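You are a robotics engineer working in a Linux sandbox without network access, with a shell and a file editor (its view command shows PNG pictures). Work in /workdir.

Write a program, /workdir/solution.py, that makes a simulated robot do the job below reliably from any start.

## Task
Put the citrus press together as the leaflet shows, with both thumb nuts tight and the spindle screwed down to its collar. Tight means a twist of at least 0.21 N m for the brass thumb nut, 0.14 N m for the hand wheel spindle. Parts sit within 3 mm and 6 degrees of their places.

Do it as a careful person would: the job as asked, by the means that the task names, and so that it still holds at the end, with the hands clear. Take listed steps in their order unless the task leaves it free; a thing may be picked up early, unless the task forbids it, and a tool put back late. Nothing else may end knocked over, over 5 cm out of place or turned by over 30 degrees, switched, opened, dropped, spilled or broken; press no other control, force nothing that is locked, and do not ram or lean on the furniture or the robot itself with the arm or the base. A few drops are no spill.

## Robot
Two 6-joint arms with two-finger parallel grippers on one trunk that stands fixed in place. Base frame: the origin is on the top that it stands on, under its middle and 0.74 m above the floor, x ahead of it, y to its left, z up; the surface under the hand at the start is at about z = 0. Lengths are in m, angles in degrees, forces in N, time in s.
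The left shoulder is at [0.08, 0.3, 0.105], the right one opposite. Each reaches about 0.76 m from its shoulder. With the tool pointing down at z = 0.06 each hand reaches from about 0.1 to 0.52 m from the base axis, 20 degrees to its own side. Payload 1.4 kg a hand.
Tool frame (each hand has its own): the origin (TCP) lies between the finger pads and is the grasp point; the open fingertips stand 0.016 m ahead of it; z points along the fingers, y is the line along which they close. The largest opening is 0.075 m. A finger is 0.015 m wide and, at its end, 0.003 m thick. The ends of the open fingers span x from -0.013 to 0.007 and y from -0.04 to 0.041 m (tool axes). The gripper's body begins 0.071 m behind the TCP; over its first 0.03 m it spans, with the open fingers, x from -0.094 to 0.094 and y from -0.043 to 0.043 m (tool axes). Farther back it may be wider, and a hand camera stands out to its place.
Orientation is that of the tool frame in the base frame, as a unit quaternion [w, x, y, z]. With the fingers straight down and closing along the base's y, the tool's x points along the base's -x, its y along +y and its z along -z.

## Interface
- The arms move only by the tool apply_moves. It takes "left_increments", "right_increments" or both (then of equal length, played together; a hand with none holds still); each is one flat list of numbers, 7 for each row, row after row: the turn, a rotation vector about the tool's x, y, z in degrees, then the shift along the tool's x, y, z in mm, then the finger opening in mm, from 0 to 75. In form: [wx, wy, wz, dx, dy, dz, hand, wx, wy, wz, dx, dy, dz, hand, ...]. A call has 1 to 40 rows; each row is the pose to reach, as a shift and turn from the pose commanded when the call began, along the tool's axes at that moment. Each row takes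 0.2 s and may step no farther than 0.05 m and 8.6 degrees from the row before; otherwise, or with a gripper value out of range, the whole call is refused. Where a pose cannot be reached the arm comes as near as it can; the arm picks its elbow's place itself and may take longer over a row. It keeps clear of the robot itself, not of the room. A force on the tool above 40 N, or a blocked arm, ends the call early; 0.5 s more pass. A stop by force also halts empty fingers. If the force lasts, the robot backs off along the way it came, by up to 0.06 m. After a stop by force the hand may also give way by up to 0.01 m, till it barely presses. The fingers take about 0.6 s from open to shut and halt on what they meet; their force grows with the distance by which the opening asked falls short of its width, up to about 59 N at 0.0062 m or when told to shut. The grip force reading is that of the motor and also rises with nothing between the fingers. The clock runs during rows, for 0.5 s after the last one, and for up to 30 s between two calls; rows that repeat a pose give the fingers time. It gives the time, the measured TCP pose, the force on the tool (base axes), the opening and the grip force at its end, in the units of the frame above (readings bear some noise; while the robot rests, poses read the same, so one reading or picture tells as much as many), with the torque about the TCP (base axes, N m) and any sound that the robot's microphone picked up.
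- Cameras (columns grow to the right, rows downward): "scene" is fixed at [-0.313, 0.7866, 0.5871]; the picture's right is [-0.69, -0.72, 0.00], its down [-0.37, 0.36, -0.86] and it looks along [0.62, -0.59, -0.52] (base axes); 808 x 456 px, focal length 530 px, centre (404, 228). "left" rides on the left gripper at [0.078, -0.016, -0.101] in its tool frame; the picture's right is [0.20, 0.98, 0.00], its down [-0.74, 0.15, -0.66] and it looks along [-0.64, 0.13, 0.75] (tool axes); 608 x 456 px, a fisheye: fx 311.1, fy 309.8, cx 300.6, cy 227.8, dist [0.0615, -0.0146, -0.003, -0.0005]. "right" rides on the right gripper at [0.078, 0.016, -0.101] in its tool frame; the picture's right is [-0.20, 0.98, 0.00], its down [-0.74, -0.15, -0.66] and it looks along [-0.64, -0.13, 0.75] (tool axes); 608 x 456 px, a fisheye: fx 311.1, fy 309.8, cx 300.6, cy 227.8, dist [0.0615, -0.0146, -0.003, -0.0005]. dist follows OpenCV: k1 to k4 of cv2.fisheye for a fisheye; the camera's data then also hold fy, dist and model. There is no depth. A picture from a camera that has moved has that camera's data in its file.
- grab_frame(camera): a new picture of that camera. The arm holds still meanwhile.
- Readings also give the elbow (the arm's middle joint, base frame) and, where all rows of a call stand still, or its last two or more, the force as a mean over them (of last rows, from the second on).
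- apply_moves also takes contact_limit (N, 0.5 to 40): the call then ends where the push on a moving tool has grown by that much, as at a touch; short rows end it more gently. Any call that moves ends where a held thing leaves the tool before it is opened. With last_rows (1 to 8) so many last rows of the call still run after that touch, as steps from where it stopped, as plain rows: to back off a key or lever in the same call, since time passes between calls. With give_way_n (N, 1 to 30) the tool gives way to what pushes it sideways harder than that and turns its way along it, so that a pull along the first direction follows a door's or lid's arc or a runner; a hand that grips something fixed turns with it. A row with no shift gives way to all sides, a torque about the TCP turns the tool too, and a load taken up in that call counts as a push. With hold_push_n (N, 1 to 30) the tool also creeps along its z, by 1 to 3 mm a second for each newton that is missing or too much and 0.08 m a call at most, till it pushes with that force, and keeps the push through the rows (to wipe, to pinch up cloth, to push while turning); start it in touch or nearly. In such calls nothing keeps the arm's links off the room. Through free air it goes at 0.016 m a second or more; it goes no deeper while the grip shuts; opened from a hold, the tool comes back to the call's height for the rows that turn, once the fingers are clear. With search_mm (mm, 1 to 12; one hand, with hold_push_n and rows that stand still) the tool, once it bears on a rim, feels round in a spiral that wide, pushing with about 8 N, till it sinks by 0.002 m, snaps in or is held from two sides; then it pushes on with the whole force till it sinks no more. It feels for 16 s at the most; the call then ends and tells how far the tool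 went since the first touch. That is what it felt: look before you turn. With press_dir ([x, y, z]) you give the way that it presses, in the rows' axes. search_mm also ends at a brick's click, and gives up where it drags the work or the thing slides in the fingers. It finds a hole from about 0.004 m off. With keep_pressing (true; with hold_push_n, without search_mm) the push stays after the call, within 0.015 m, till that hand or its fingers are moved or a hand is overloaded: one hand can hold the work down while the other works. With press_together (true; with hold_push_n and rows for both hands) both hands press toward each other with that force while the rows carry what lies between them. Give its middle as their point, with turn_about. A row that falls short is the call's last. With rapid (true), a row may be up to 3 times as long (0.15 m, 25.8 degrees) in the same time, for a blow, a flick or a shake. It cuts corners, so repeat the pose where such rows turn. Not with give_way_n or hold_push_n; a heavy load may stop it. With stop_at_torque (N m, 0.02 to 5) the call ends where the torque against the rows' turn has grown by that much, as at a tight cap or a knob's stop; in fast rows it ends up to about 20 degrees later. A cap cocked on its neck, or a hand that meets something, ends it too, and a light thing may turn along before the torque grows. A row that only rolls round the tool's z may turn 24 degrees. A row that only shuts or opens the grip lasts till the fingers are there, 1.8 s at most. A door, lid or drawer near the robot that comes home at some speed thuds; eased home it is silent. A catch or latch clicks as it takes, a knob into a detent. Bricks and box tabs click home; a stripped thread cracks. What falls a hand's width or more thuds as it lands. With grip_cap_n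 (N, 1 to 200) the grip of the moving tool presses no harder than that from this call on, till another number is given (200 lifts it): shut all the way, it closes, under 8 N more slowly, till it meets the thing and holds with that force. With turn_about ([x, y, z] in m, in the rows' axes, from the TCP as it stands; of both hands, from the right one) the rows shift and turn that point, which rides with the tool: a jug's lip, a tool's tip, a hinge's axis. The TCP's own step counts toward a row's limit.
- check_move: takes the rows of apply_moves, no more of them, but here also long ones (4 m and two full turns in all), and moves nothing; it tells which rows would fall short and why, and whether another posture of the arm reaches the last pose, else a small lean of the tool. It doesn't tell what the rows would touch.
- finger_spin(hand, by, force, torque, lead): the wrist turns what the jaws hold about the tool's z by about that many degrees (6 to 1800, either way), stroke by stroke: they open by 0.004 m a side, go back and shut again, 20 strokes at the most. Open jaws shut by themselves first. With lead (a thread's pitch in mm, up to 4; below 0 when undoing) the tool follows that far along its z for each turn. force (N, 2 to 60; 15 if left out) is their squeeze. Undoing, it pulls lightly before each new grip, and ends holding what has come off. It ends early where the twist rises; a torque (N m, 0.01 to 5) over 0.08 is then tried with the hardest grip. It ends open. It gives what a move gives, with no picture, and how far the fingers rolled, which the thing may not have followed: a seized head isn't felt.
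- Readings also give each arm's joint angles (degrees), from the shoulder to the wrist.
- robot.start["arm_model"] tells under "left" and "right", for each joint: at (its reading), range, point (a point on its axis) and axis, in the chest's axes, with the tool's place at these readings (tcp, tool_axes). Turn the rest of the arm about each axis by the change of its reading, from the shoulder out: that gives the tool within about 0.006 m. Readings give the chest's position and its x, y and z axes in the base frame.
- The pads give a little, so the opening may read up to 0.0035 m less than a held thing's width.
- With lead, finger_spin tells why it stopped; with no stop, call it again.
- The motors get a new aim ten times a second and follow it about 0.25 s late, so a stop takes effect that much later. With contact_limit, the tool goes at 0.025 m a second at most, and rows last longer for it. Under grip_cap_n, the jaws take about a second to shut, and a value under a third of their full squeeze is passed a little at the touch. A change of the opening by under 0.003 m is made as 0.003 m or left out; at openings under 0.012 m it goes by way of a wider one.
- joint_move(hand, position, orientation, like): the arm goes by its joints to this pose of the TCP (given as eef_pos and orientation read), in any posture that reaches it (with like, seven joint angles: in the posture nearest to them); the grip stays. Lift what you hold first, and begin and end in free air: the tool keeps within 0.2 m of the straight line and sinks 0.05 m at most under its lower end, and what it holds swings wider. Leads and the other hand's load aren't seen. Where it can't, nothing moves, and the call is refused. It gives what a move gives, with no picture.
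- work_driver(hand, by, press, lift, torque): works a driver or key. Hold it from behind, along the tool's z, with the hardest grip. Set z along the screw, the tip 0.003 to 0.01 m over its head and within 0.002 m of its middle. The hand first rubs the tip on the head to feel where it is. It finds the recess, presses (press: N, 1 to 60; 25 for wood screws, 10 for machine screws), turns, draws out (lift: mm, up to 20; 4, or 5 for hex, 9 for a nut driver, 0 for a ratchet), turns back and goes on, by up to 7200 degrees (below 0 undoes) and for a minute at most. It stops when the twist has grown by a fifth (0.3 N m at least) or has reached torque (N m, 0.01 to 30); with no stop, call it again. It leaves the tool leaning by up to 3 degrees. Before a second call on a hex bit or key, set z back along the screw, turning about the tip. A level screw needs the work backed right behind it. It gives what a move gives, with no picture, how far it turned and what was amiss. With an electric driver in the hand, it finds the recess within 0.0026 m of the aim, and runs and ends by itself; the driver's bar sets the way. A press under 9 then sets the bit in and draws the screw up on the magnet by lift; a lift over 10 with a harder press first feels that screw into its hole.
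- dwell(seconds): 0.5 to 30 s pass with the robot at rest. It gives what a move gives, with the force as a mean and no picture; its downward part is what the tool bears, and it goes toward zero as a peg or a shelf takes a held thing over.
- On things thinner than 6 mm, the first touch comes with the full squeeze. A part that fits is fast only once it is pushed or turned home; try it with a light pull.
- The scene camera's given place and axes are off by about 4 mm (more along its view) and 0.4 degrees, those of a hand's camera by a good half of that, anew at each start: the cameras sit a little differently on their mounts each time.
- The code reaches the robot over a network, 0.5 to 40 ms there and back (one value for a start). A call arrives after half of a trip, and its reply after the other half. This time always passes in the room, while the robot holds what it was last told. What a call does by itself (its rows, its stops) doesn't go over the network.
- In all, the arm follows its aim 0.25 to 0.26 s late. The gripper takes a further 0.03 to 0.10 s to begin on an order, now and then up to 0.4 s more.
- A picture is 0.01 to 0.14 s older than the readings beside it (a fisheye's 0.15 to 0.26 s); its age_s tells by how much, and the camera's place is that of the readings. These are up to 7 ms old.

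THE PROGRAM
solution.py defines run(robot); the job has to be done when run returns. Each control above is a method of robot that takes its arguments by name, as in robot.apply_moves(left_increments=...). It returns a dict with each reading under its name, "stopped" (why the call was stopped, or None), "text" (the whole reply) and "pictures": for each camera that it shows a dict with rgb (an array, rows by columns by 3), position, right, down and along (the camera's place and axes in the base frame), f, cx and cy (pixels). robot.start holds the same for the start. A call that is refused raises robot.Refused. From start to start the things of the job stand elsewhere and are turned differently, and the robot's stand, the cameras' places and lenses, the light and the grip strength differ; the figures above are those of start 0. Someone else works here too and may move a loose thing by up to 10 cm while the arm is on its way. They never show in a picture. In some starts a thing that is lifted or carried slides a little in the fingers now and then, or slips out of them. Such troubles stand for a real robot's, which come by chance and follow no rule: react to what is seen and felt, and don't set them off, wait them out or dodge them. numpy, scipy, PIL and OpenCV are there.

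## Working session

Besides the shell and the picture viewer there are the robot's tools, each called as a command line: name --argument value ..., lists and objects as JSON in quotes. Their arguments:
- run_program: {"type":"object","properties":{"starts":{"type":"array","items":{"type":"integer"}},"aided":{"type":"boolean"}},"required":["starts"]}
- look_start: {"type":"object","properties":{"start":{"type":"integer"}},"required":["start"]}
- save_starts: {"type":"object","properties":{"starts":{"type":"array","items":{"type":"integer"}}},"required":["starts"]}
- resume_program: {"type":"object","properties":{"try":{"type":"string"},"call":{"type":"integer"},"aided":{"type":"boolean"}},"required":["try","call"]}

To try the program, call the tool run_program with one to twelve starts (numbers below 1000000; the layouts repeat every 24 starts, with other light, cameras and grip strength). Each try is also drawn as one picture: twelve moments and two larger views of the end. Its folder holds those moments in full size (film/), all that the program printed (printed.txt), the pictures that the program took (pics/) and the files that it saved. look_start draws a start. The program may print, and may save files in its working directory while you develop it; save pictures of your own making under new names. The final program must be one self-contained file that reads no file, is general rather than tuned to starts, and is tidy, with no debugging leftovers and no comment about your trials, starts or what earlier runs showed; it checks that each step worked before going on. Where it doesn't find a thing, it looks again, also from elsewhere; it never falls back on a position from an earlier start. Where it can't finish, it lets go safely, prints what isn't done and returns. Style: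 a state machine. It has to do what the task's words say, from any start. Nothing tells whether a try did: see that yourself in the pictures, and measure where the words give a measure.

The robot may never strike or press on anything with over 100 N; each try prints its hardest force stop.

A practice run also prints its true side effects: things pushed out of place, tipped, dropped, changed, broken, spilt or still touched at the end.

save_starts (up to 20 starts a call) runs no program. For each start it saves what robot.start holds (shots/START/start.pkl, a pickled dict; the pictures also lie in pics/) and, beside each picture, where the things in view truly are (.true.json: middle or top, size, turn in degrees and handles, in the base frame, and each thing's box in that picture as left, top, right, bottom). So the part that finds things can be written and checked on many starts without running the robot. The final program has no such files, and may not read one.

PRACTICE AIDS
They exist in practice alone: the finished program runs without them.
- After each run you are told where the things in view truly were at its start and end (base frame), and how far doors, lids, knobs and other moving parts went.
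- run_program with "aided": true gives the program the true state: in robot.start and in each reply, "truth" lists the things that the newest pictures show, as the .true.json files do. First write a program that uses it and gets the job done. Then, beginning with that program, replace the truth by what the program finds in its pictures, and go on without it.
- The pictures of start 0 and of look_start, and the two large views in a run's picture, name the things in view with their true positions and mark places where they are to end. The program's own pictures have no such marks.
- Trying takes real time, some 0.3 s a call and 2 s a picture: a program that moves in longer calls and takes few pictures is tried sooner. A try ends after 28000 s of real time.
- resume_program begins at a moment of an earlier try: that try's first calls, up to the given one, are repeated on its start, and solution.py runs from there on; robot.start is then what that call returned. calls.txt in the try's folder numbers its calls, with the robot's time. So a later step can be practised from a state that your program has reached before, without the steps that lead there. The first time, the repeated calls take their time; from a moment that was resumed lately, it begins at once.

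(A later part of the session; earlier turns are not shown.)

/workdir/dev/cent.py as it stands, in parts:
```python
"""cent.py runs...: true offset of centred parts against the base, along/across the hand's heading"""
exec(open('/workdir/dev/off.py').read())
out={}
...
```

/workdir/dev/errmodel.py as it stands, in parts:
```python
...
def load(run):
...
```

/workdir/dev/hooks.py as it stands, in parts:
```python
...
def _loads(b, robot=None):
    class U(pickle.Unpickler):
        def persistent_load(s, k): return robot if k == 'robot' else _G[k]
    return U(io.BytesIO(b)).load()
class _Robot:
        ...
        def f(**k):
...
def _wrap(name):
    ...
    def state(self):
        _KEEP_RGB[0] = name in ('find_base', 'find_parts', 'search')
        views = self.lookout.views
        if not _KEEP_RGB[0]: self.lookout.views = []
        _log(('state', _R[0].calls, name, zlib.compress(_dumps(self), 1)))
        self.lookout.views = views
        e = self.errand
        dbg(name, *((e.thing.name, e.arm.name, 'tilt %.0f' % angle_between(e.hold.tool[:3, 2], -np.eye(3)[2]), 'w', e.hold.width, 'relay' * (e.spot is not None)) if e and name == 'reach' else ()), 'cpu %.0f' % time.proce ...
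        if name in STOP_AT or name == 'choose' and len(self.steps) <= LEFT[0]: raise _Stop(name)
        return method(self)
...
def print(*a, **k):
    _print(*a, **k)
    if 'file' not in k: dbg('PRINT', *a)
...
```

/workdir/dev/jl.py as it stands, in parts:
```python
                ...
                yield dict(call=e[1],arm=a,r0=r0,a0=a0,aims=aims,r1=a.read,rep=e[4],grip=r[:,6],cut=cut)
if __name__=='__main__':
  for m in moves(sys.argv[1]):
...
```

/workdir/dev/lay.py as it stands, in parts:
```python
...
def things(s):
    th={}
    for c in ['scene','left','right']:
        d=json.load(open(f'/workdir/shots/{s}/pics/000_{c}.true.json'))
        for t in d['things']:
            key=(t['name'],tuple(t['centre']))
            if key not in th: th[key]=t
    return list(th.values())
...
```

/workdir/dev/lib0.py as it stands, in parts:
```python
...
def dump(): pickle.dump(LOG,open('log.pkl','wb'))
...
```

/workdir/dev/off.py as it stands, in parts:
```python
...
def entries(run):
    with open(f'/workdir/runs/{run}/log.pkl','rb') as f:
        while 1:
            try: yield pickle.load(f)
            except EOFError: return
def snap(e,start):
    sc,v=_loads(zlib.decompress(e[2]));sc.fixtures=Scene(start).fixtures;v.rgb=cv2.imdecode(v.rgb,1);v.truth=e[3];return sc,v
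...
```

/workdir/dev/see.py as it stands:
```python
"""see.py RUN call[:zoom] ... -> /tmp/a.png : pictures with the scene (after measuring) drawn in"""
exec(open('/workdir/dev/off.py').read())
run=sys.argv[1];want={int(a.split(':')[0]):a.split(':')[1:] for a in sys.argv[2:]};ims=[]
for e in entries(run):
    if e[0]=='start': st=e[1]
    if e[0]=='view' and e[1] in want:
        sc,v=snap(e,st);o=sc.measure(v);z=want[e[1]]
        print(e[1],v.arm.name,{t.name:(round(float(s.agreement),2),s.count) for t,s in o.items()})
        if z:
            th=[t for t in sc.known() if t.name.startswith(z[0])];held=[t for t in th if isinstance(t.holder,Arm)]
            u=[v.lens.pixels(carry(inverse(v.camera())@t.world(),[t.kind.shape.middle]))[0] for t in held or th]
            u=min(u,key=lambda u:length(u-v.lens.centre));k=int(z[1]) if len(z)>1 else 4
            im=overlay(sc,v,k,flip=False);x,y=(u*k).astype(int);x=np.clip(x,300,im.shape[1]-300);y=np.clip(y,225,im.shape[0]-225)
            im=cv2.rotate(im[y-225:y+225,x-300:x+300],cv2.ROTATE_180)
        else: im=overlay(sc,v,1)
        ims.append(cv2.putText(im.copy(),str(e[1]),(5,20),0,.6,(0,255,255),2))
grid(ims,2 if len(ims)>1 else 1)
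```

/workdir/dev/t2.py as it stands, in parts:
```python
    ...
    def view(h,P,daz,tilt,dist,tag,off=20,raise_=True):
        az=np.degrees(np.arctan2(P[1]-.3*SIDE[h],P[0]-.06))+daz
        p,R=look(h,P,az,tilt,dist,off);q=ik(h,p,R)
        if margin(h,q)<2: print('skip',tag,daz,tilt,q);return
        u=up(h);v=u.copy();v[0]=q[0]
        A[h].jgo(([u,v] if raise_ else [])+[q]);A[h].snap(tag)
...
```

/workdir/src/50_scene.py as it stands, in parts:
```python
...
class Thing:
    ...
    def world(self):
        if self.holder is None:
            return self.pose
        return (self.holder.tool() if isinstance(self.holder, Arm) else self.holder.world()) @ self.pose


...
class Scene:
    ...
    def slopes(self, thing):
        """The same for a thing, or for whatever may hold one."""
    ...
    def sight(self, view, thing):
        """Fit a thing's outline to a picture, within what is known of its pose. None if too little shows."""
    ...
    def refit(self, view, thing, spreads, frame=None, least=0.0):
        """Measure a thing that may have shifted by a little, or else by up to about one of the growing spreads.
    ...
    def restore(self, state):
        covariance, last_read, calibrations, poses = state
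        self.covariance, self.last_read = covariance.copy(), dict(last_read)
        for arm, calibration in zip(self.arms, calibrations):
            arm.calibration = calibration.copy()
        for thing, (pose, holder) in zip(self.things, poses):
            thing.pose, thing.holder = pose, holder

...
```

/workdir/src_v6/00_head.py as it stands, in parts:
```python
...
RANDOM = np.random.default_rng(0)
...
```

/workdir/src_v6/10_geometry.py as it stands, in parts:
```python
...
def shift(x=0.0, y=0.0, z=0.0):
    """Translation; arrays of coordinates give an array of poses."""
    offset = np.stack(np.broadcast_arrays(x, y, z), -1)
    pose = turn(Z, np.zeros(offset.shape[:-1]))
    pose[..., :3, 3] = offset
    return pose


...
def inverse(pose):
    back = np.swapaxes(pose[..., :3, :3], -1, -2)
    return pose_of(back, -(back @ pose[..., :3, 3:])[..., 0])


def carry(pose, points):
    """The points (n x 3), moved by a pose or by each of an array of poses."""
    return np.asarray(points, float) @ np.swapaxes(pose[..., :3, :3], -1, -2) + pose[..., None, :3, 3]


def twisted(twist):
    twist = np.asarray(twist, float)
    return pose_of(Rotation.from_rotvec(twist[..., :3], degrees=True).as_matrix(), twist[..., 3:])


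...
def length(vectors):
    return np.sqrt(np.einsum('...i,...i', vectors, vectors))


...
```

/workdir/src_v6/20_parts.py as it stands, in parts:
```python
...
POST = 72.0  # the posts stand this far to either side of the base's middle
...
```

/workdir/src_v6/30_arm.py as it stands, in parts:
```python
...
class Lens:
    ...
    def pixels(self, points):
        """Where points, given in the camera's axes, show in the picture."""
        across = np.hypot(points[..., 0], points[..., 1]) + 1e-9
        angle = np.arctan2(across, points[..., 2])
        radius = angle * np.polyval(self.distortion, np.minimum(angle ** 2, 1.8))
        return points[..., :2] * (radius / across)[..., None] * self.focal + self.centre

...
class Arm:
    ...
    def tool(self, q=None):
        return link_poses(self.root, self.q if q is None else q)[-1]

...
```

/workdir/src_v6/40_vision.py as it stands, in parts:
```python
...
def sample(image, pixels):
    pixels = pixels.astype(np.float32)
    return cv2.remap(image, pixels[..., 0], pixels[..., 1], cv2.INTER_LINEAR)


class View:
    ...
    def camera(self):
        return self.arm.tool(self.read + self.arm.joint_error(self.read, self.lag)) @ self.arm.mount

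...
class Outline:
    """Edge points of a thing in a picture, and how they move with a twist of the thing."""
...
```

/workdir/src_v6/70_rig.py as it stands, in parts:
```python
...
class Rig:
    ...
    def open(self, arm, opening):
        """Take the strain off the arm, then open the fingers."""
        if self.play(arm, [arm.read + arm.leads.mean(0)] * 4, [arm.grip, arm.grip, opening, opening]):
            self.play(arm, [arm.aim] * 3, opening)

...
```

```bash
cd /workdir && cat runs/017_start18/printed.txt | cut -c1-200; grep -v "stroke\|  see" runs/017_start18/dbg.txt | awk '/reach spindle/{p=1} p' | cut -c1-170 | head -60;  grep -v "stroke" runs/017_start18/dbg.txt | awk '/reach dome/{p=1} /reach sleeve/{p=0} p' | cut -c1-170 | head -24
```

```text
grasp: the left arm was stopped (stopped in row 6 (left hand): the held thing left the tool; the commanded pose is now the measured one)
Looking again for the cup.
grasp: the fingers have not closed on the dome as they should
Looking again for the dome.
Looking again for the yoke.
screw: the right arm was stopped (right hand out of reach, approached as far as the arm can: row 18 (row 18: the arm would meet the other arm; short by 0.001 m and 4.0 degrees))
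recover: the right arm was stopped (right hand out of reach, approached as far as the arm can: row 1 (row 1: the arm would meet the other arm; short by 0.016 m and 2.0 degrees))
screw: the right arm was stopped (right hand out of reach, approached as far as the arm can: row 15 (row 15: the arm would meet the other arm; short by 0.0 m and 3.0 degrees))
recover: the right arm was stopped (right hand out of reach, approached as far as the arm can: row 1 (row 1: the arm would meet the other arm; short by 0.004 m and 0.0 degrees))
Looking again for the spindle.
lower: the spindle does not go down
lower: the spindle does not go down
The press is put together.
time 2085 cpu 101 left []
[635 1636s] reach spindle right tilt 92 w 48  cpu 87
[638 1643s] PRINT Looking again for the spindle.
[638 1643s] search cpu 87
[644 1656s] choose cpu 90
[644 1656s] reach spindle right tilt 92 w 48  cpu 90
[651 1670s] grasp cpu 91
[652 1671s]   gripped spindle 47.5 of 48
[653 1675s] deliver cpu 91
[654 1675s]   in hand True [-0.5  3.8  0.3  1.6 -0.6  1.2]
[656 1682s] line_up cpu 91
[657 1682s]   in hand True [-0.5  4.4  0.2  1.8 -0.6  1. ]
[657 1682s]   miss 1.93 sd [0.21 0.4  0.22]
[662 1687s]   in hand True [-0.5  4.3  0.2  1.8 -0.6  0.9]
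[662 1687s]   miss 0.48 sd [0.2  0.39 0.22]
[662 1687s] lower cpu 93
[663 1690s]   sink 33.0 radius 0 -> 43.99 [0.53 1.7 ]
[665 1697s]   sink 33.0 radius 1.2 -> 43.26 [-0.68 -0.09]
[667 1704s]   sink 33.0 radius 2.2 -> 43.17 [0.09 0.86]
[669 1712s]   sink 33.0 radius 3.2 -> 43.19 [-0.83  0.78]
[669 1712s] PRINT lower: the spindle does not go down
[669 1712s] recover cpu 93
[669 1712s] retreat cpu 93
[670 1713s] deliver cpu 93
[671 1713s]   in hand True [-0.5  4.2  0.3  1.7 -0.6  1. ]
[673 1716s] line_up cpu 93
[674 1716s]   in hand True [-0.5  4.4  0.2  1.8 -0.6  1. ]
[674 1716s]   miss 1.54 sd [0.2  0.38 0.21]
[680 1722s]   in hand True [-0.5  4.3  0.3  1.7 -0.6  1.1]
[680 1722s]   miss 1.55 sd [0.2  0.38 0.22]
[684 1727s] lower cpu 95
[685 1730s]   sink 33.0 radius 0 -> 42.72 [2.05 1.47]
[687 1737s]   sink 33.0 radius 1.2 -> 43.01 [1.26 1.03]
[689 1744s]   sink 33.0 radius 2.2 -> 43.09 [0.25 1.57]
[691 1751s]   sink 33.0 radius 3.2 -> 43.08 [0.53 0.87]
[691 1751s] PRINT lower: the spindle does not go down
[691 1751s] recover cpu 95
[691 1751s] retreat cpu 95
[692 1753s] deliver cpu 95
[693 1753s]   in hand True [-0.5  4.3  0.3  1.7 -0.6  1.1]
[695 1757s] line_up cpu 95
[696 1757s]   in hand True [-0.4  2.7  0.   6.3 -0.5 -0.9]
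[696 1757s]   miss 2.55 sd [0.17 0.45 0.28]
[699 1760s]   in hand True [-0.3  3.4  0.4  8.6 -0.3 -4.6]
[699 1760s]   miss 4.76 sd [0.16 0.45 0.22]
[702 1763s]   in hand True [-0.3  3.5  0.5  8.7 -0.3 -4.8]
[702 1763s]   miss 0.58 sd [0.15 0.38 0.19]
[703 1765s] lower cpu 97
[704 1768s]   sink 33.0 radius 0 -> 30.68 [ 0.15 -0.57]
[704 1768s] start_thread cpu 97
[705 1769s]   push 22.25
[706 1770s]   push 10.2
[707 1771s]   push 10.56
[708 1774s]   started 37.5 10.2
[708 1774s] release cpu 97
[710 1778s] check cpu 97
[711 1778s]   sits rise 10.1 aside 1.2 tilt 0.6 [([224, 169, 239], -132.0, 0)]
[711 1778s]   sits rise 10.1 aside 1.2 tilt 0.6 [([224, 169, 239], -132.0, 0)]
[711 1778s] choose cpu 98
[711 1778s] take_up cpu 98
[713 1784s]   swing right tilt 68 105.0
[238 517s] reach dome right tilt 40 w 19.6  cpu 56
[240 521s]     see 240 r dome:0.60
[240 521s]     see 240 r leaf:0.30 peg :0.81 nut:0.66 nut:0.75 slee:0.77 slee:0.79 spin:0.31
[245 529s]     see 245 r dome:0.59
[245 529s]     see 245 r leaf:0.25 peg :0.80 nut:0.61 nut:0.72 slee:0.79 slee:0.85
[248 533s] grasp cpu 56
[249 535s]   gripped dome 0.0 of 19.6
[249 535s] PRINT grasp: the fingers have not closed on the dome as they should
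[249 535s] recover cpu 57
[251 538s] choose cpu 57
[251 538s] reach dome right tilt 40 w 19.6  cpu 57
[253 541s]     see 253 r dome:0.04
[253 541s]     see 253 r dome:0.07
[253 541s]     see 253 r dome:0.06
[253 541s]     see 253 r base:0.53 peg :0.77 yoke:0.43 siev:0.70 cone:0.88 nut:0.73 slee:0.75 slee:0.72 spin:0.30 crad:0.49 funn:0.53 cup:0.72
[253 541s] PRINT Looking again for the dome.
[253 541s] search cpu 57
[259 556s] choose cpu 59
[259 556s] reach dome right tilt 40 w 19.6  cpu 59
[261 560s]     see 261 r dome:0.49
[261 560s]     see 261 r dome:0.50
[261 560s]     see 261 r dome:0.50
[261 560s]     see 261 r base:0.56 peg :0.78 yoke:0.37 siev:0.64 nut:0.71 slee:0.73 slee:0.69 spin:0.36 crad:0.52 funn:0.56 cup:0.64
[264 566s]     see 264 r dome:0.46
```

```bash
cd /workdir && awk '/^\[64[4-9]|^\[65[0-9]|^\[69[6-9]|^\[70[0-2]/' runs/017_start18/dbg.txt | cut -c1-150; python3 dev/see.py 017_start18 646 649 654 657 699 702
```

```text
[644 1656s] choose cpu 90
[644 1656s] reach spindle right tilt 92 w 48  cpu 90
[647 1662s]     see 647 r spin:0.30
[647 1662s]     see 647 r spin:0.29
[647 1662s]     see 647 r spin:0.28
[647 1662s]     see 647 r leaf:0.46 peg :0.72
[650 1668s]     see 650 r spin:0.30
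[650 1668s]     see 650 r spin:0.26
[650 1668s]     see 650 r spin:0.26
[650 1668s]     see 650 r peg :0.76
[651 1670s] grasp cpu 91
[652 1671s]   gripped spindle 47.5 of 48
[653 1675s] deliver cpu 91
[654 1675s]     see 654 r spin:0.35
[654 1675s]     see 654 r spin:0.34
[654 1675s]     see 654 r spin:0.34
[654 1675s]     see 654 r spin:0.33
[654 1675s]     see 654 r peg :0.82
[654 1675s]   in hand True [-0.5  3.8  0.3  1.6 -0.6  1.2]
[656 1682s] line_up cpu 91
[657 1682s]     see 657 r spin:0.30
[657 1682s]     see 657 r spin:0.29
[657 1682s]     see 657 r spin:0.29
[657 1682s]     see 657 r spin:0.30
[657 1682s]     see 657 r yoke:0.63 nut:0.63 nut:0.43
[657 1682s]   in hand True [-0.5  4.4  0.2  1.8 -0.6  1. ]
[657 1682s]   miss 1.93 sd [0.21 0.4  0.22]
[696 1757s]     see 696 r spin:0.23
[696 1757s]     see 696 r spin:0.34
[696 1757s]     see 696 r spin:0.34
[696 1757s]     see 696 r spin:0.34
[696 1757s]     see 696 r leaf:0.81 yoke:0.69 nut:0.54 nut:0.45 slee:0.60
[696 1757s]   in hand True [-0.4  2.7  0.   6.3 -0.5 -0.9]
[696 1757s]   miss 2.55 sd [0.17 0.45 0.28]
[699 1760s]     see 699 r spin:0.32
[699 1760s]     see 699 r spin:0.39
[699 1760s]     see 699 r spin:0.31
[699 1760s]     see 699 r spin:0.38
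[699 1760s]     see 699 r leaf:0.82 yoke:0.73 nut:0.60 nut:0.47
[699 1760s]   in hand True [-0.3  3.4  0.4  8.6 -0.3 -4.6]
[699 1760s]   miss 4.76 sd [0.16 0.45 0.22]
[702 1763s]     see 702 r spin:0.40
[702 1763s]     see 702 r spin:0.40
[702 1763s]     see 702 r spin:0.40
[702 1763s]     see 702 r spin:0.40
[702 1763s]     see 702 r leaf:0.79 yoke:0.80 nut:0.57 nut:0.47
[702 1763s]   in hand True [-0.3  3.5  0.5  8.7 -0.3 -4.8]
[702 1763s]   miss 0.58 sd [0.15 0.38 0.19]
654 right {'peg board': (0.82, 65), 'spindle': (0.35, 239)}
657 right {'yoke': (0.64, 153), 'nut': (0.42, 101), 'spindle': (0.29, 238)}
699 right {'leaflet': (0.84, 24), 'yoke': (0.73, 106), 'nut': (0.47, 93), 'spindle': (0.31, 260)}
702 right {'leaflet': (0.79, 18), 'yoke': (0.79, 93), 'nut': (0.47, 92), 'spindle': (0.4, 271)}
```

```bash
cd /workdir && python3 dev/see.py 017_start18 647:spin:3 650:spin:3 654:spin:3 657:spin:3 699:spin:3 702:spin:3
```

```text
647 right {'leaflet': (0.48, 16), 'peg board': (0.67, 75), 'spindle': (0.27, 160)}
650 right {'peg board': (0.78, 116), 'spindle': (0.27, 224)}
654 right {'peg board': (0.82, 65), 'spindle': (0.34, 241)}
657 right {'yoke': (0.64, 153), 'nut': (0.42, 101), 'spindle': (0.29, 238)}
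699 right {'leaflet': (0.8, 25), 'yoke': (0.73, 106), 'nut': (0.47, 93), 'spindle': (0.31, 260)}
702 right {'leaflet': (0.79, 18), 'yoke': (0.8, 93), 'nut': (0.47, 92), 'spindle': (0.4, 271)}
```

```bash
cd /workdir && cat src/40_vision.py
```

```text
# ---------------------------------------------------------------------------------------------
# Pictures
# ---------------------------------------------------------------------------------------------
# Each colour as a range of brightness, redness and blueness (logarithms, against the table's).
COLOURS = {
    'green': ((-1.4, 0.3), (-1.2, -0.13), (-0.32, 0.08)),
    'yellow': ((-0.5, 0.9), (0.06, 0.32), (-4, -0.55)),
    'brass': ((-1.0, 0.9), (0.1, 0.38), (-4, -0.4)),
    'orange': ((-1.0, 0.9), (0.36, 1.5), (-4, -0.18)),
    'beech': ((-0.6, 1.0), (0.1, 0.34), (-0.45, -0.09)),
    'black': ((-4, -0.33), (-0.1, 0.22), (-0.22, 0.15)),
    'steel': ((-1.2, 1.5), (-0.1, 0.14), (-0.14, 0.2)),
}


def sample(image, pixels):
    pixels = pixels.astype(np.float32)
    return cv2.remap(image, pixels[..., 0], pixels[..., 1], cv2.INTER_LINEAR)


class View:
    """A hand camera's picture, with the state of both arms; or, without one, a view that is being planned."""

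    def __init__(self, arm, other, rgb=None, q=None):
        self.arm, self.lens, self.opening, self.rgb = arm, arm.lens, arm.opening, rgb
        self.read, self.lag = (arm.read, arm.aim - arm.read) if q is None else (arm.reading_for(q), 0.0)
        self.other_hand = hand_shapes(other.tool(), other.opening)
        centres, radii = other.balls(other.q, other.opening)
        own_centres, _ = arm.balls(arm.q if q is None else q, arm.opening)
        bulk, links = slice(2 * len(FINGER_BALLS), None), slice(-sum(map(len, LINK_BALLS.values())), None)
        self.arm_balls = np.vstack([centres[0, bulk], own_centres[0, links]]), np.r_[radii[bulk], radii[links]]

    def camera(self):
        return self.arm.tool(self.read + self.arm.joint_error(self.read, self.lag)) @ self.arm.mount

    def screened(self, points):
        """Whether the robot itself is in the way of points given in the base frame."""
        camera = self.camera()
        eye, hidden = camera[:3, 3], behind_balls(camera[:3, 3], points, *self.arm_balls)
        for shape, pose in hand_shapes(camera @ inverse(self.arm.mount), self.opening) + self.other_hand:
            hidden |= shape.hides(carry(inverse(pose), [eye])[0], carry(inverse(pose), points))
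        return hidden

    @lru_cache(5)
    def slopes(self):
        """The colour gradients along the columns and the rows, and the square of their noise."""
        image = cv2.GaussianBlur(np.sqrt(self.rgb.astype(np.float32) * 255), (0, 0), 0.8)
        across, down = cv2.Sobel(image, -1, 1, 0) / 8, cv2.Sobel(image, -1, 0, 1) / 8
        return across, down, 3 * np.median((across[::4, ::4] ** 2 + down[::4, ::4] ** 2).sum(-1)) + 2

    @lru_cache(12)
    def grain(self, blur):
        """For each pixel the cosine and sine of twice the edge normal's angle, scaled by its clarity."""
        if blur:
            return cv2.GaussianBlur(self.grain(0), (0, 0), blur)
        across, down, noise = self.slopes()
        uu, vv, uv = (np.einsum('ijk,ijk->ij', a, b) for a, b in ((across, across), (down, down), (across, down)))
        return np.dstack([uu - vv, 2 * uv]) / (uu + vv + 3 * np.float32(noise))[..., None]

    def colours(self, table):
        """For each pixel a bit for each of the COLOURS that it has, given some pixels of the table."""
        red, green, blue = cv2.split(np.log(cv2.GaussianBlur(self.rgb.astype(np.float32), (0, 0), 1) + 4))
        tones = np.dstack([green, red - green, blue - green])
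        tones -= np.median(tones[table[:, 1].astype(int), table[:, 0].astype(int)], 0)
        return sum(cv2.inRange(tones, *np.array(ranges).T) & 1 << bit for bit, ranges in enumerate(COLOURS.values()))


def behind_balls(eye, points, centres, radii):
    ray, centres = points - eye, centres - eye
    nearest = np.clip(unit(ray) @ centres.T, 0, length(ray)[:, None])
    return (length(centres) ** 2 - 2 * nearest * (unit(ray) @ centres.T) + nearest ** 2 < radii ** 2).any(1)


def sight_worth(lens, camera, points):
    """How much a camera, or each of an array, can tell of points on the table: the nearer and steeper the more."""
    ray = camera[..., None, :3, 3] - points
    steepness = unit(ray)[..., Z]
    shown = lens.covers(lens.pixels(carry(inverse(camera), points))) & (steepness > 0.55)
    return shown * (steepness * 300 / np.maximum(length(ray), 300)) ** 2


class Outline:
    """Edge points of a thing in a picture, and how they move with a twist of the thing."""

    def __init__(self, view, relative, points, directions):
        self.view = view
        self.pixels = view.lens.pixels(carry(relative, points))
        moves = np.stack([view.lens.pixels(carry(relative, points + 0.01 * axis)) - self.pixels for axis in np.eye(3)], -1) * 100
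        self.slopes = np.concatenate([np.radians(np.cross(points[:, None], moves)), moves], -1)
        tangents = unit(np.einsum('nij,nj->ni', moves, directions))
        self.normals = np.c_[-tangents[:, 1], tangents[:, 0]]
        self.normal_slopes = np.einsum('ni,nij->nj', self.normals, self.slopes)

    def doubt(self, covariance):
        """By how many pixels the points may be off, given the covariance of the twist."""
        return np.sqrt(np.einsum('nij,jk,nik->n', self.slopes, covariance, self.slopes).mean())

    def search(self, covariance):
        """The likely twist that best lays the outline on the picture's edges, by an annealed random search."""
        some = RANDOM.permutation(len(self.pixels))[:150]
        root = np.linalg.cholesky(covariance + 1e-9 * np.eye(6))
        moves, (nx, ny) = self.slopes[some] @ root, self.normals[some].T
        doubled = np.c_[nx * nx - ny * ny, 2 * nx * ny]
        doubt, scale, best = self.doubt(covariance), 1.3, np.zeros((1, 6))
        count = int(np.clip(100 * doubt, 300, 2000))
        while doubt * scale > 0.7:
            trials = np.vstack([best, best[RANDOM.integers(len(best), size=count)] + scale * RANDOM.normal(size=(count, 6))])
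            blur = 3 if doubt * scale > 8 else 1.5 if doubt * scale > 3 else 0.5
            grain = sample(self.view.grain(blur), self.pixels[some] + np.moveaxis(moves @ trials.T, 2, 0))
            score = (grain * doubled).sum(2).mean(1) - 0.002 * (trials ** 2).sum(1)
            best = trials[np.argsort(-score)[:count // 40]]
            scale *= 0.55
        return root @ best[0]

    def find_edges(self, reach):
        """Look along each normal for edges that run the right way: their offsets and their clarity."""
        across, down, noise = self.view.slopes()
        offsets = np.arange(-reach, reach + 0.1, 0.5)
        pixels = self.pixels[:, None] + offsets[:, None] * self.normals[:, None]
        across, down = sample(across, pixels), sample(down, pixels)
        nx, ny = self.normals.T[:, :, None, None]
        normal, askew = length(across * nx + down * ny), length(down * nx - across * ny)[:, 1:-1]
        before, here, after = normal[:, :-2], normal[:, 1:-1], normal[:, 2:]
        peak = (here > before) & (here >= after)
        self.offsets = offsets[1:-1] + peak * 0.25 * (before - after) / np.minimum(before - 2 * here + after, -1e-6)
        self.clarity = peak * here ** 2 / (here ** 2 + 3 * askew ** 2 + 2 * noise)

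    def match(self, twist, spread):
        """Match the points softly to the edges near them: the information on the twist and its pull."""
        likelihood = self.clarity * np.exp(-0.5 * ((self.offsets - (self.normal_slopes @ twist)[:, None]) / spread) ** 2)
        total = likelihood.sum(1)
        weight = total / (total + 0.15) * np.minimum(self.clarity.max(1) + 0.1, 1) / max(spread, 0.7) ** 2
        offset = (likelihood * self.offsets).sum(1) / (total + 1e-12)
        self.agreement = likelihood.max(1)
        return self.normal_slopes.T * weight @ self.normal_slopes, self.normal_slopes.T @ (weight * offset)


class Overhead:
    """The evidence of several views, laid on a grid over the table at a number of heights."""

    CELL, COARSE, LEVEL, LEVELS = 3.0, 4, 6.0, 11

    def __init__(self, scene, views, low=(-220, -760), high=(900, 780)):
        self.low = np.array(low, float)
        columns, rows = np.ceil((np.array(high) - low) / self.CELL / self.COARSE).astype(int)
        self.size = (columns * self.COARSE, rows * self.COARSE)
        xy = np.stack(np.meshgrid(np.arange(columns), np.arange(rows)), -1)
        xy = self.low + self.CELL * (xy * self.COARSE + (self.COARSE - 1) / 2)
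        self.views, self.layers = [], []
        self.grain = np.zeros((self.LEVELS, *self.size[::-1]), np.complex64)
        self.weight = np.full(self.size[::-1], 1e-3, np.float32)
        for view in views:
            camera = view.camera()
            points = np.stack([np.dstack([xy, np.full((rows, columns), z * self.LEVEL)]) for z in range(self.LEVELS)])
            pixels = view.lens.pixels(carry(inverse(camera), points)).astype(np.float32)
            worth = sight_worth(view.lens, camera, points[2])
            shown = view.lens.covers(pixels[0]) & view.lens.covers(pixels[-1]) & (worth > 0)
            shown[shown] = ~scene.hidden(view, points[2][shown], scene.tall_things()) & ~view.screened(points[-2][shown])
            if not shown.any():
                continue
            weight = self.fine(shown * worth)
            place = pixels[2, ..., 0] + 1j * pixels[2, ..., 1]
            spin = np.exp(2j * np.angle(np.gradient(place, axis=1) + 1j * np.gradient(place, axis=0)))
            spin = weight * (self.fine(spin.real) + 1j * self.fine(spin.imag))
            for level in range(self.LEVELS):
                self.grain[level] += spin * sample(view.grain(1.5), self.fine(pixels[level])).view(np.complex64)[..., 0].conj()
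            self.weight += weight
            self.views.append(view)
            self.layers.append((view.colours(pixels[0][shown]), pixels, weight.astype(np.float16)))
        self.grain /= self.weight + 0.05

    def fine(self, coarse):
        return cv2.resize(coarse.astype(np.float32), self.size)

    def colour(self, name, height):
        level = int(np.clip(round(height / self.LEVEL), 0, self.LEVELS - 1))
        bit = list(COLOURS).index(name)
        share = sum(weight * sample(np.float32(colours >> bit & 1), self.fine(pixels[level]))
                    for colours, pixels, weight in self.layers)
        return share / (self.weight + 0.05)

    def straightest(self, frame):
        """Turn a frame by up to 16 degrees, so that its x axis runs along the long edges before and behind it."""
        rows, columns = np.nonzero(np.abs(self.grain[0]) > 0.05)
        xy, grain = self.low + self.CELL * np.c_[columns, rows] - frame[:2, 3], self.grain[0, rows, columns]
        frames, scores = frame @ turn(Z, np.arange(-16, 16.1, 0.5)), []
        for trial in frames:
            along_it = -(grain * np.exp(-2j * np.radians(heading(trial[:3, X])))).real
            lines, edges = np.histogram(xy @ trial[:2, Y], np.arange(-900, 300, 4), weights=along_it)
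            lines = np.convolve(lines, [1, 2, 1], 'same')
            scores.append(lines[edges[1:] < -300].max() + lines[edges[1:] > 100].max())
        return frames[np.argmax(scores)]

    def candidates(self, kind, rest, free, count=4):
        """Poses at which the kind may lie in that way, with their scores, the best first."""
        patch = carry(rest, [kind.patch])[0]
        rest = shift(-patch[0], -patch[1]) @ rest
        points, directions = kind.shape.outline(carry(inverse(rest), [(0, 0, 1000)])[0], max(3, kind.shape.size / 12))
        points, directions = carry(rest, points), directions @ rest[:3, :3].T
        keep = np.flatnonzero((points[:, 2] < self.LEVELS * self.LEVEL - 3) & (np.abs(directions[:, 2]) < 0.9))
        keep = RANDOM.permutation(keep)[:140]
        levels = np.round(points[keep, 2] / self.LEVEL).astype(int).clip(0)
        places, normals = points[keep, :2] @ [1, 1j], -np.exp(-2j * np.radians(heading(directions[keep])))
        share = cv2.blur(self.colour(kind.colour, patch[2]), (7, 7))
        if kind.colour == 'steel':  # the table is as grey as steel, but has no edges
            share = (cv2.blur(share, (13, 13)) - 0.35) * (cv2.blur(np.abs(self.grain[3]), (25, 25)) > 0.025)
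        rows, columns = np.nonzero(share > 0.2)
        xy = self.low + self.CELL * np.c_[columns, rows]
        keep = free(xy)
        rows, columns, xy = rows[keep], columns[keep], xy[keep]
        period = kind.period if rest[2, 2] ** 2 > 0.99 else 360
        yaws = np.arange(0, max(period, 1), np.clip(350 / kind.shape.size, 2, 8))
        scores = np.zeros((len(yaws), len(xy)), np.float32)
        margin = int(np.abs(places).max() / self.CELL) + 2
        grain = np.pad(self.grain, ((0, 0), (margin, margin), (margin, margin)))
        cells = (rows + margin) * grain.shape[2] + columns + margin
        for score, spin in zip(scores, np.exp(1j * np.radians(yaws))):
            moved = np.round(places * spin / self.CELL)
            for offset, normal in zip((levels * grain.shape[1] + moved.imag) * grain.shape[2] + moved.real, normals / spin ** 2):
                score += (grain.take(cells + int(offset)) * np.complex64(normal)).real
        best = scores.max(0) / len(places) * np.minimum(share[rows, columns] / 0.5, 1)
        found = []
        while len(found) < count and len(xy) and best.max() > 0.05:
            cell = best.argmax()
            found.append((best[cell], shift(*xy[cell]) @ turn(Z, yaws[scores[:, cell].argmax()]) @ rest))
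            best[length(xy - xy[cell]) < max(15, kind.shape.size / 4)] = 0
        return found
```

View /tmp/a.png

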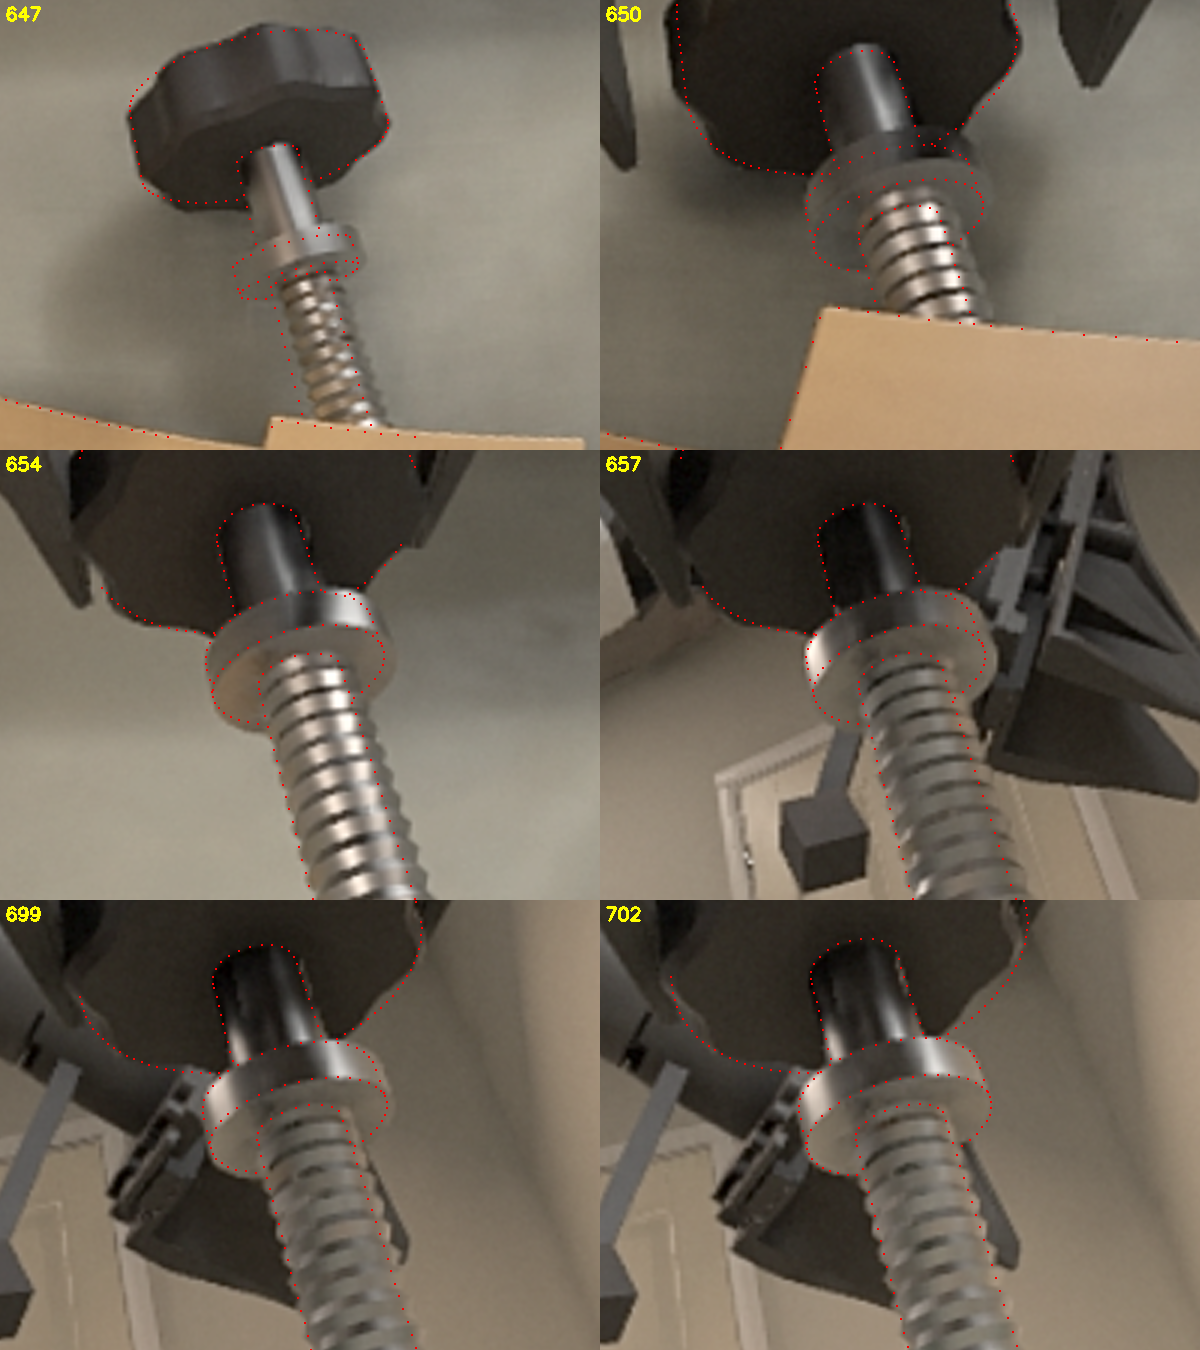

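```bash
cd /workdir && cat > dev/conv.py <<'E'
"""conv.py: collect (scene, view, thing) cases from runs; test how often refit finds the best fit from a perturbed pose"""
exec(open('/workdir/dev/off.py').read())
def collect(runs):
    cases=[]
    for run in runs:
        state=None;seen=set()
        for e in entries(run):
            if e[0]=='start': st=e[1]
            if e[0]=='state':
                state=e[2];job=_loads(zlib.decompress(e[3])) if state in('line_up','reach') else None
                if job: idx=job.scene.things.index(job.errand.thing);an=job.errand.arm.name;kn=job.errand.thing.name;n=0
            if e[0]=='view' and state in('line_up','reach'):
                n+=1
                if (state,idx,n) in seen or n>(1 if state=='line_up' else 2): continue
                seen.add((state,idx,n));cases.append((run,e[1],state,kn,idx,e,{k:v for k,v in st.items() if k!='truth'}))
    return cases
def trial(case,k):
    run,call,state,kn,idx,e,st=case
    sc,v=snap(e,st);th=sc.things[idx];held=state=='line_up'
    frame=v.arm.tool()@shift(z=9) if held else None
    spreads=[(1.5,9,1.5,4,0.4,4),(3,25,3,8,0.4,8)] if held else [(0,0,6*(th.kind.period>0 or th.world()[2,2]<.99),8,8,0)]
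    s0=sc.state();out=[];rng=np.random.default_rng(call)
    for i in range(k):
        sc.restore(s0);w=th.world();f=frame if held else shift(*carry(w,[th.kind.shape.middle*[1,1,.3]])[0])
        d=rng.normal(size=6)*spreads[0]*(i>0)*1.0
        th.pose=th.pose@inverse(w)@f@twisted(d)@inverse(f)@w
        r=sc.refit(v,th,spreads,frame)
        P=carry(inverse(v.camera())@th.world(),[(0,0,0),th.kind.shape.middle*2]+([(POST,0,0)] if th.kind.period else []))
        s=sc.sight(v,th)
        out.append((s.agreement if s and r else 0,P))
    best=max(out,key=lambda o:o[0])
    return best[0],[length(o[1]-best[1]).max() for o in out]
if __name__=='__main__':
    if sys.argv[1]=='collect':
        C=collect(sys.argv[2:]);pickle.dump(C,open('/tmp/cases.pkl','wb'));print(len(C))
    else:
        C=pickle.load(open('/tmp/cases.pkl','rb'));res={};t0=time.process_time()
        if len(sys.argv)>3: exec(open(sys.argv[3]).read())
        for c in C[int(sys.argv[1])::int(sys.argv[2])]:
            a,d=trial(c,5);res.setdefault((c[2],c[3]),[]).append((a,np.mean(np.array(d)<2),np.mean(np.array(d)<4)))
        for k,v in sorted(res.items()): print(k,len(v),np.mean(v,0).round(2))
        print('all',np.mean([x for v in res.values() for x in v],0).round(3),'cpu',time.process_time()-t0)
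E
python3 dev/conv.py collect 017_start12 017_start15 017_start18 017_start19 017_start21 017_start16 && cp -r src src_v7 && cat > /tmp/new.py <<'E'
def search(self, covariance):
    some = RANDOM.permutation(len(self.pixels))[:150]
    root = np.linalg.cholesky(covariance + 1e-9 * np.eye(6))
    _, sizes, axes = np.linalg.svd(self.normal_slopes[some] @ root / np.sqrt(len(some)), full_matrices=False)
    root = root @ axes.T
    moves, (nx, ny) = self.slopes[some] @ root, self.normals[some].T
    doubled = np.c_[nx * nx - ny * ny, 2 * nx * ny]
    reach, best, count = 1.3 * sizes[0], np.zeros((1, 6)), int(np.clip(150 * sizes[0], 300, 2000))
    scale = np.full(6, 1.3)
    while reach > 0.4:
        trials = np.vstack([best, best[RANDOM.integers(len(best), size=count)] + scale * RANDOM.normal(size=(count, 6))])
        blur = 3 if reach > 5 else 1.5 if reach > 2 else 0.5
        grain = sample(self.view.grain(blur), self.pixels[some] + np.moveaxis(moves @ trials.T, 2, 0))
        score = (grain * doubled).sum(2).mean(1) - 0.002 * (trials ** 2).sum(1)
        best = trials[np.argsort(-score)[:count // 40]]
        reach *= 0.65
        scale = np.minimum(reach / (sizes + 1e-9), 0.9)
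    return root @ best[0]
Outline.search = search
E
(python3 dev/conv.py 0 1 > /tmp/o0.txt 2>&1 &) ; timeout 570 python3 dev/conv.py 0 1 /tmp/new.py > /tmp/o1.txt 2>&1; sleep 3; paste /tmp/o0.txt /tmp/o1.txt
```

```text
216
('line_up', 'cone') 6 [0.49 0.97 0.97]	('line_up', 'cone') 6 [0.49 0.97 0.97]
('line_up', 'cradle') 6 [0.46 0.8  0.8 ]	('line_up', 'cradle') 6 [0.46 0.77 0.77]
('line_up', 'cup') 6 [0.6  0.8  0.93]	('line_up', 'cup') 6 [0.59 0.73 0.93]
('line_up', 'dome') 6 [0.55 0.77 0.97]	('line_up', 'dome') 6 [0.55 0.83 0.97]
('line_up', 'funnel') 6 [0.5 1.  1. ]	('line_up', 'funnel') 6 [0.5 1.  1. ]
('line_up', 'nut') 12 [0.68 0.75 0.95]	('line_up', 'nut') 12 [0.68 0.78 0.95]
('line_up', 'sieve') 6 [0.63 0.93 1.  ]	('line_up', 'sieve') 6 [0.63 0.93 1.  ]
('line_up', 'sleeve') 12 [0.85 0.5  0.65]	('line_up', 'sleeve') 12 [0.85 0.57 0.77]
('line_up', 'spindle') 6 [0.45 0.67 0.87]	('line_up', 'spindle') 6 [0.45 0.7  0.8 ]
('line_up', 'yoke') 6 [0.52 0.8  0.97]	('line_up', 'yoke') 6 [0.52 0.83 0.97]
('reach', 'cone') 12 [0.57 0.98 1.  ]	('reach', 'cone') 12 [0.57 0.92 0.98]
('reach', 'cradle') 12 [0.42 0.87 0.88]	('reach', 'cradle') 12 [0.42 0.88 0.88]
('reach', 'cup') 12 [0.6  0.95 1.  ]	('reach', 'cup') 12 [0.6  0.92 1.  ]
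('reach', 'dome') 12 [0.52 0.92 1.  ]	('reach', 'dome') 12 [0.52 0.92 1.  ]
('reach', 'funnel') 12 [0.59 0.92 1.  ]	('reach', 'funnel') 12 [0.59 0.92 1.  ]
('reach', 'nut') 24 [0.7  0.82 0.98]	('reach', 'nut') 24 [0.7  0.84 0.99]
('reach', 'sieve') 12 [0.75 0.98 1.  ]	('reach', 'sieve') 12 [0.75 0.98 1.  ]
('reach', 'sleeve') 24 [0.83 0.9  0.98]	('reach', 'sleeve') 24 [0.83 0.89 0.98]
('reach', 'spindle') 12 [0.38 0.78 0.82]	('reach', 'spindle') 12 [0.4  0.78 0.8 ]
('reach', 'yoke') 12 [0.53 0.93 0.93]	('reach', 'yoke') 12 [0.53 0.92 0.93]
all [0.61 0.85 0.94] cpu 133.88935248800001	all [0.61 0.86 0.94] cpu 140.264264975
```

```bash
cd /workdir && cat > dev/conv2.py <<'E'
exec(open('/workdir/dev/conv.py').read().split("if __name__")[0].replace("return best[0],[length(o[1]-best[1]).max() for o in out]","return best[0],[(round(float(o[0]),2),round(float(length(o[1]-best[1]).max()),1)) for o in out]"))
C=pickle.load(open('/tmp/cases.pkl','rb'))
if len(sys.argv)>2: exec(open(sys.argv[2]).read())
n=bad=0;t0=time.process_time()
for c in C:
    if c[3] in sys.argv[1].split(','):
        a,d=trial(c,8);f=[x for x in d if x[1]>3 and x[0]<a-0.025];n+=8;bad+=len(f)
        if f: print(c[:4],round(a,2),f)
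print('bad',bad,'of',n,'cpu %.0f'%(time.process_time()-t0))
E
(python3 dev/conv2.py spindle,cradle,yoke > /tmp/o0.txt 2>&1 &) ; timeout 570 python3 dev/conv2.py spindle,cradle,yoke /tmp/new.py > /tmp/o1.txt 2>&1; sleep 3; cat /tmp/o0.txt /tmp/o1.txt
```

```text
('017_start12', 89, 'reach', 'cradle') 0.51 [(0.4, 19.3), (0.41, 12.2)]
('017_start12', 92, 'reach', 'cradle') 0.44 [(0.0, 27.2)]
('017_start12', 101, 'line_up', 'cradle') 0.49 [(0.0, 10.6)]
('017_start12', 245, 'reach', 'yoke') 0.47 [(0.0, 25.0)]
('017_start12', 478, 'reach', 'spindle') 0.34 [(0.0, 21.1)]
('017_start15', 101, 'line_up', 'cradle') 0.34 [(0.0, 14.7), (0.0, 9.5), (0.0, 10.5), (0.0, 9.9), (0.0, 12.0), (0.0, 7.5)]
('017_start15', 252, 'reach', 'yoke') 0.48 [(0.0, 15.1)]
('017_start18', 376, 'line_up', 'yoke') 0.53 [(0.0, 23.1)]
('017_start18', 638, 'reach', 'spindle') 0.32 [(0.0, 4.5), (0.0, 6.4), (0.0, 5.6), (0.0, 12.4), (0.0, 19.3), (0.0, 10.2)]
('017_start18', 650, 'reach', 'spindle') 0.3 [(0.0, 21.2), (0.0, 13.6), (0.0, 4.3), (0.0, 13.1), (0.0, 13.8), (0.0, 12.8)]
('017_start18', 657, 'line_up', 'spindle') 0.37 [(0.3, 9.1), (0.0, 13.3), (0.0, 14.3), (0.0, 6.5), (0.27, 10.7), (0.0, 18.9)]
('017_start19', 99, 'reach', 'cradle') 0.4 [(0.37, 4.1), (0.37, 4.2), (0.37, 4.4), (0.0, 10.8)]
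('017_start19', 108, 'line_up', 'cradle') 0.48 [(0.0, 12.7)]
('017_start19', 515, 'reach', 'spindle') 0.4 [(0.36, 5.0)]
('017_start19', 526, 'line_up', 'spindle') 0.51 [(0.45, 3.4), (0.41, 5.2), (0.42, 5.2), (0.42, 5.7), (0.42, 4.5), (0.42, 4.7)]
('017_start21', 142, 'reach', 'cradle') 0.44 [(0.0, 31.2)]
('017_start21', 151, 'line_up', 'cradle') 0.4 [(0.0, 9.5), (0.0, 3.4), (0.0, 16.6)]
('017_start21', 309, 'reach', 'yoke') 0.6 [(0.53, 3.1)]
('017_start21', 531, 'line_up', 'spindle') 0.49 [(0.31, 12.2)]
('017_start16', 519, 'reach', 'spindle') 0.29 [(0.0, 12.9), (0.0, 19.3), (0.0, 5.5), (0.0, 11.2), (0.0, 5.0), (0.0, 7.5), (0.0, 10.7)]
bad 57 of 432 cpu 83
('017_start12', 89, 'reach', 'cradle') 0.51 [(0.41, 11.8), (0.39, 21.6)]
('017_start12', 92, 'reach', 'cradle') 0.44 [(0.0, 27.2)]
('017_start12', 101, 'line_up', 'cradle') 0.49 [(0.0, 10.1)]
('017_start12', 245, 'reach', 'yoke') 0.47 [(0.0, 25.4)]
('017_start12', 478, 'reach', 'spindle') 0.34 [(0.0, 21.2)]
('017_start15', 101, 'line_up', 'cradle') 0.35 [(0.32, 3.7), (0.0, 15.2), (0.0, 11.7), (0.0, 10.1), (0.0, 12.0), (0.0, 7.4)]
('017_start15', 252, 'reach', 'yoke') 0.48 [(0.0, 25.5)]
('017_start18', 155, 'reach', 'cradle') 0.39 [(0.0, 15.9)]
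('017_start18', 376, 'line_up', 'yoke') 0.53 [(0.0, 23.1)]
('017_start18', 638, 'reach', 'spindle') 0.32 [(0.0, 4.6), (0.0, 6.4), (0.0, 5.8), (0.0, 12.6), (0.0, 19.4), (0.0, 10.4)]
('017_start18', 650, 'reach', 'spindle') 0.3 [(0.0, 21.1), (0.0, 11.2), (0.0, 13.0), (0.0, 4.8), (0.0, 13.8), (0.0, 13.1), (0.0, 12.9)]
('017_start18', 657, 'line_up', 'spindle') 0.36 [(0.3, 9.0), (0.0, 14.4)]
('017_start19', 99, 'reach', 'cradle') 0.42 [(0.39, 4.1), (0.38, 4.9)]
('017_start19', 526, 'line_up', 'spindle') 0.51 [(0.45, 3.8), (0.45, 3.8), (0.41, 4.9), (0.42, 5.6), (0.41, 4.9), (0.42, 6.1), (0.42, 5.5)]
('017_start21', 142, 'reach', 'cradle') 0.44 [(0.0, 31.2)]
('017_start21', 151, 'line_up', 'cradle') 0.4 [(0.0, 3.2), (0.0, 16.6)]
('017_start21', 531, 'line_up', 'spindle') 0.49 [(0.31, 12.1)]
('017_start16', 519, 'reach', 'spindle') 0.3 [(0.0, 11.3), (0.0, 17.7), (0.0, 12.2), (0.0, 4.5), (0.0, 6.2), (0.0, 10.5)]
bad 49 of 432 cpu 88
```

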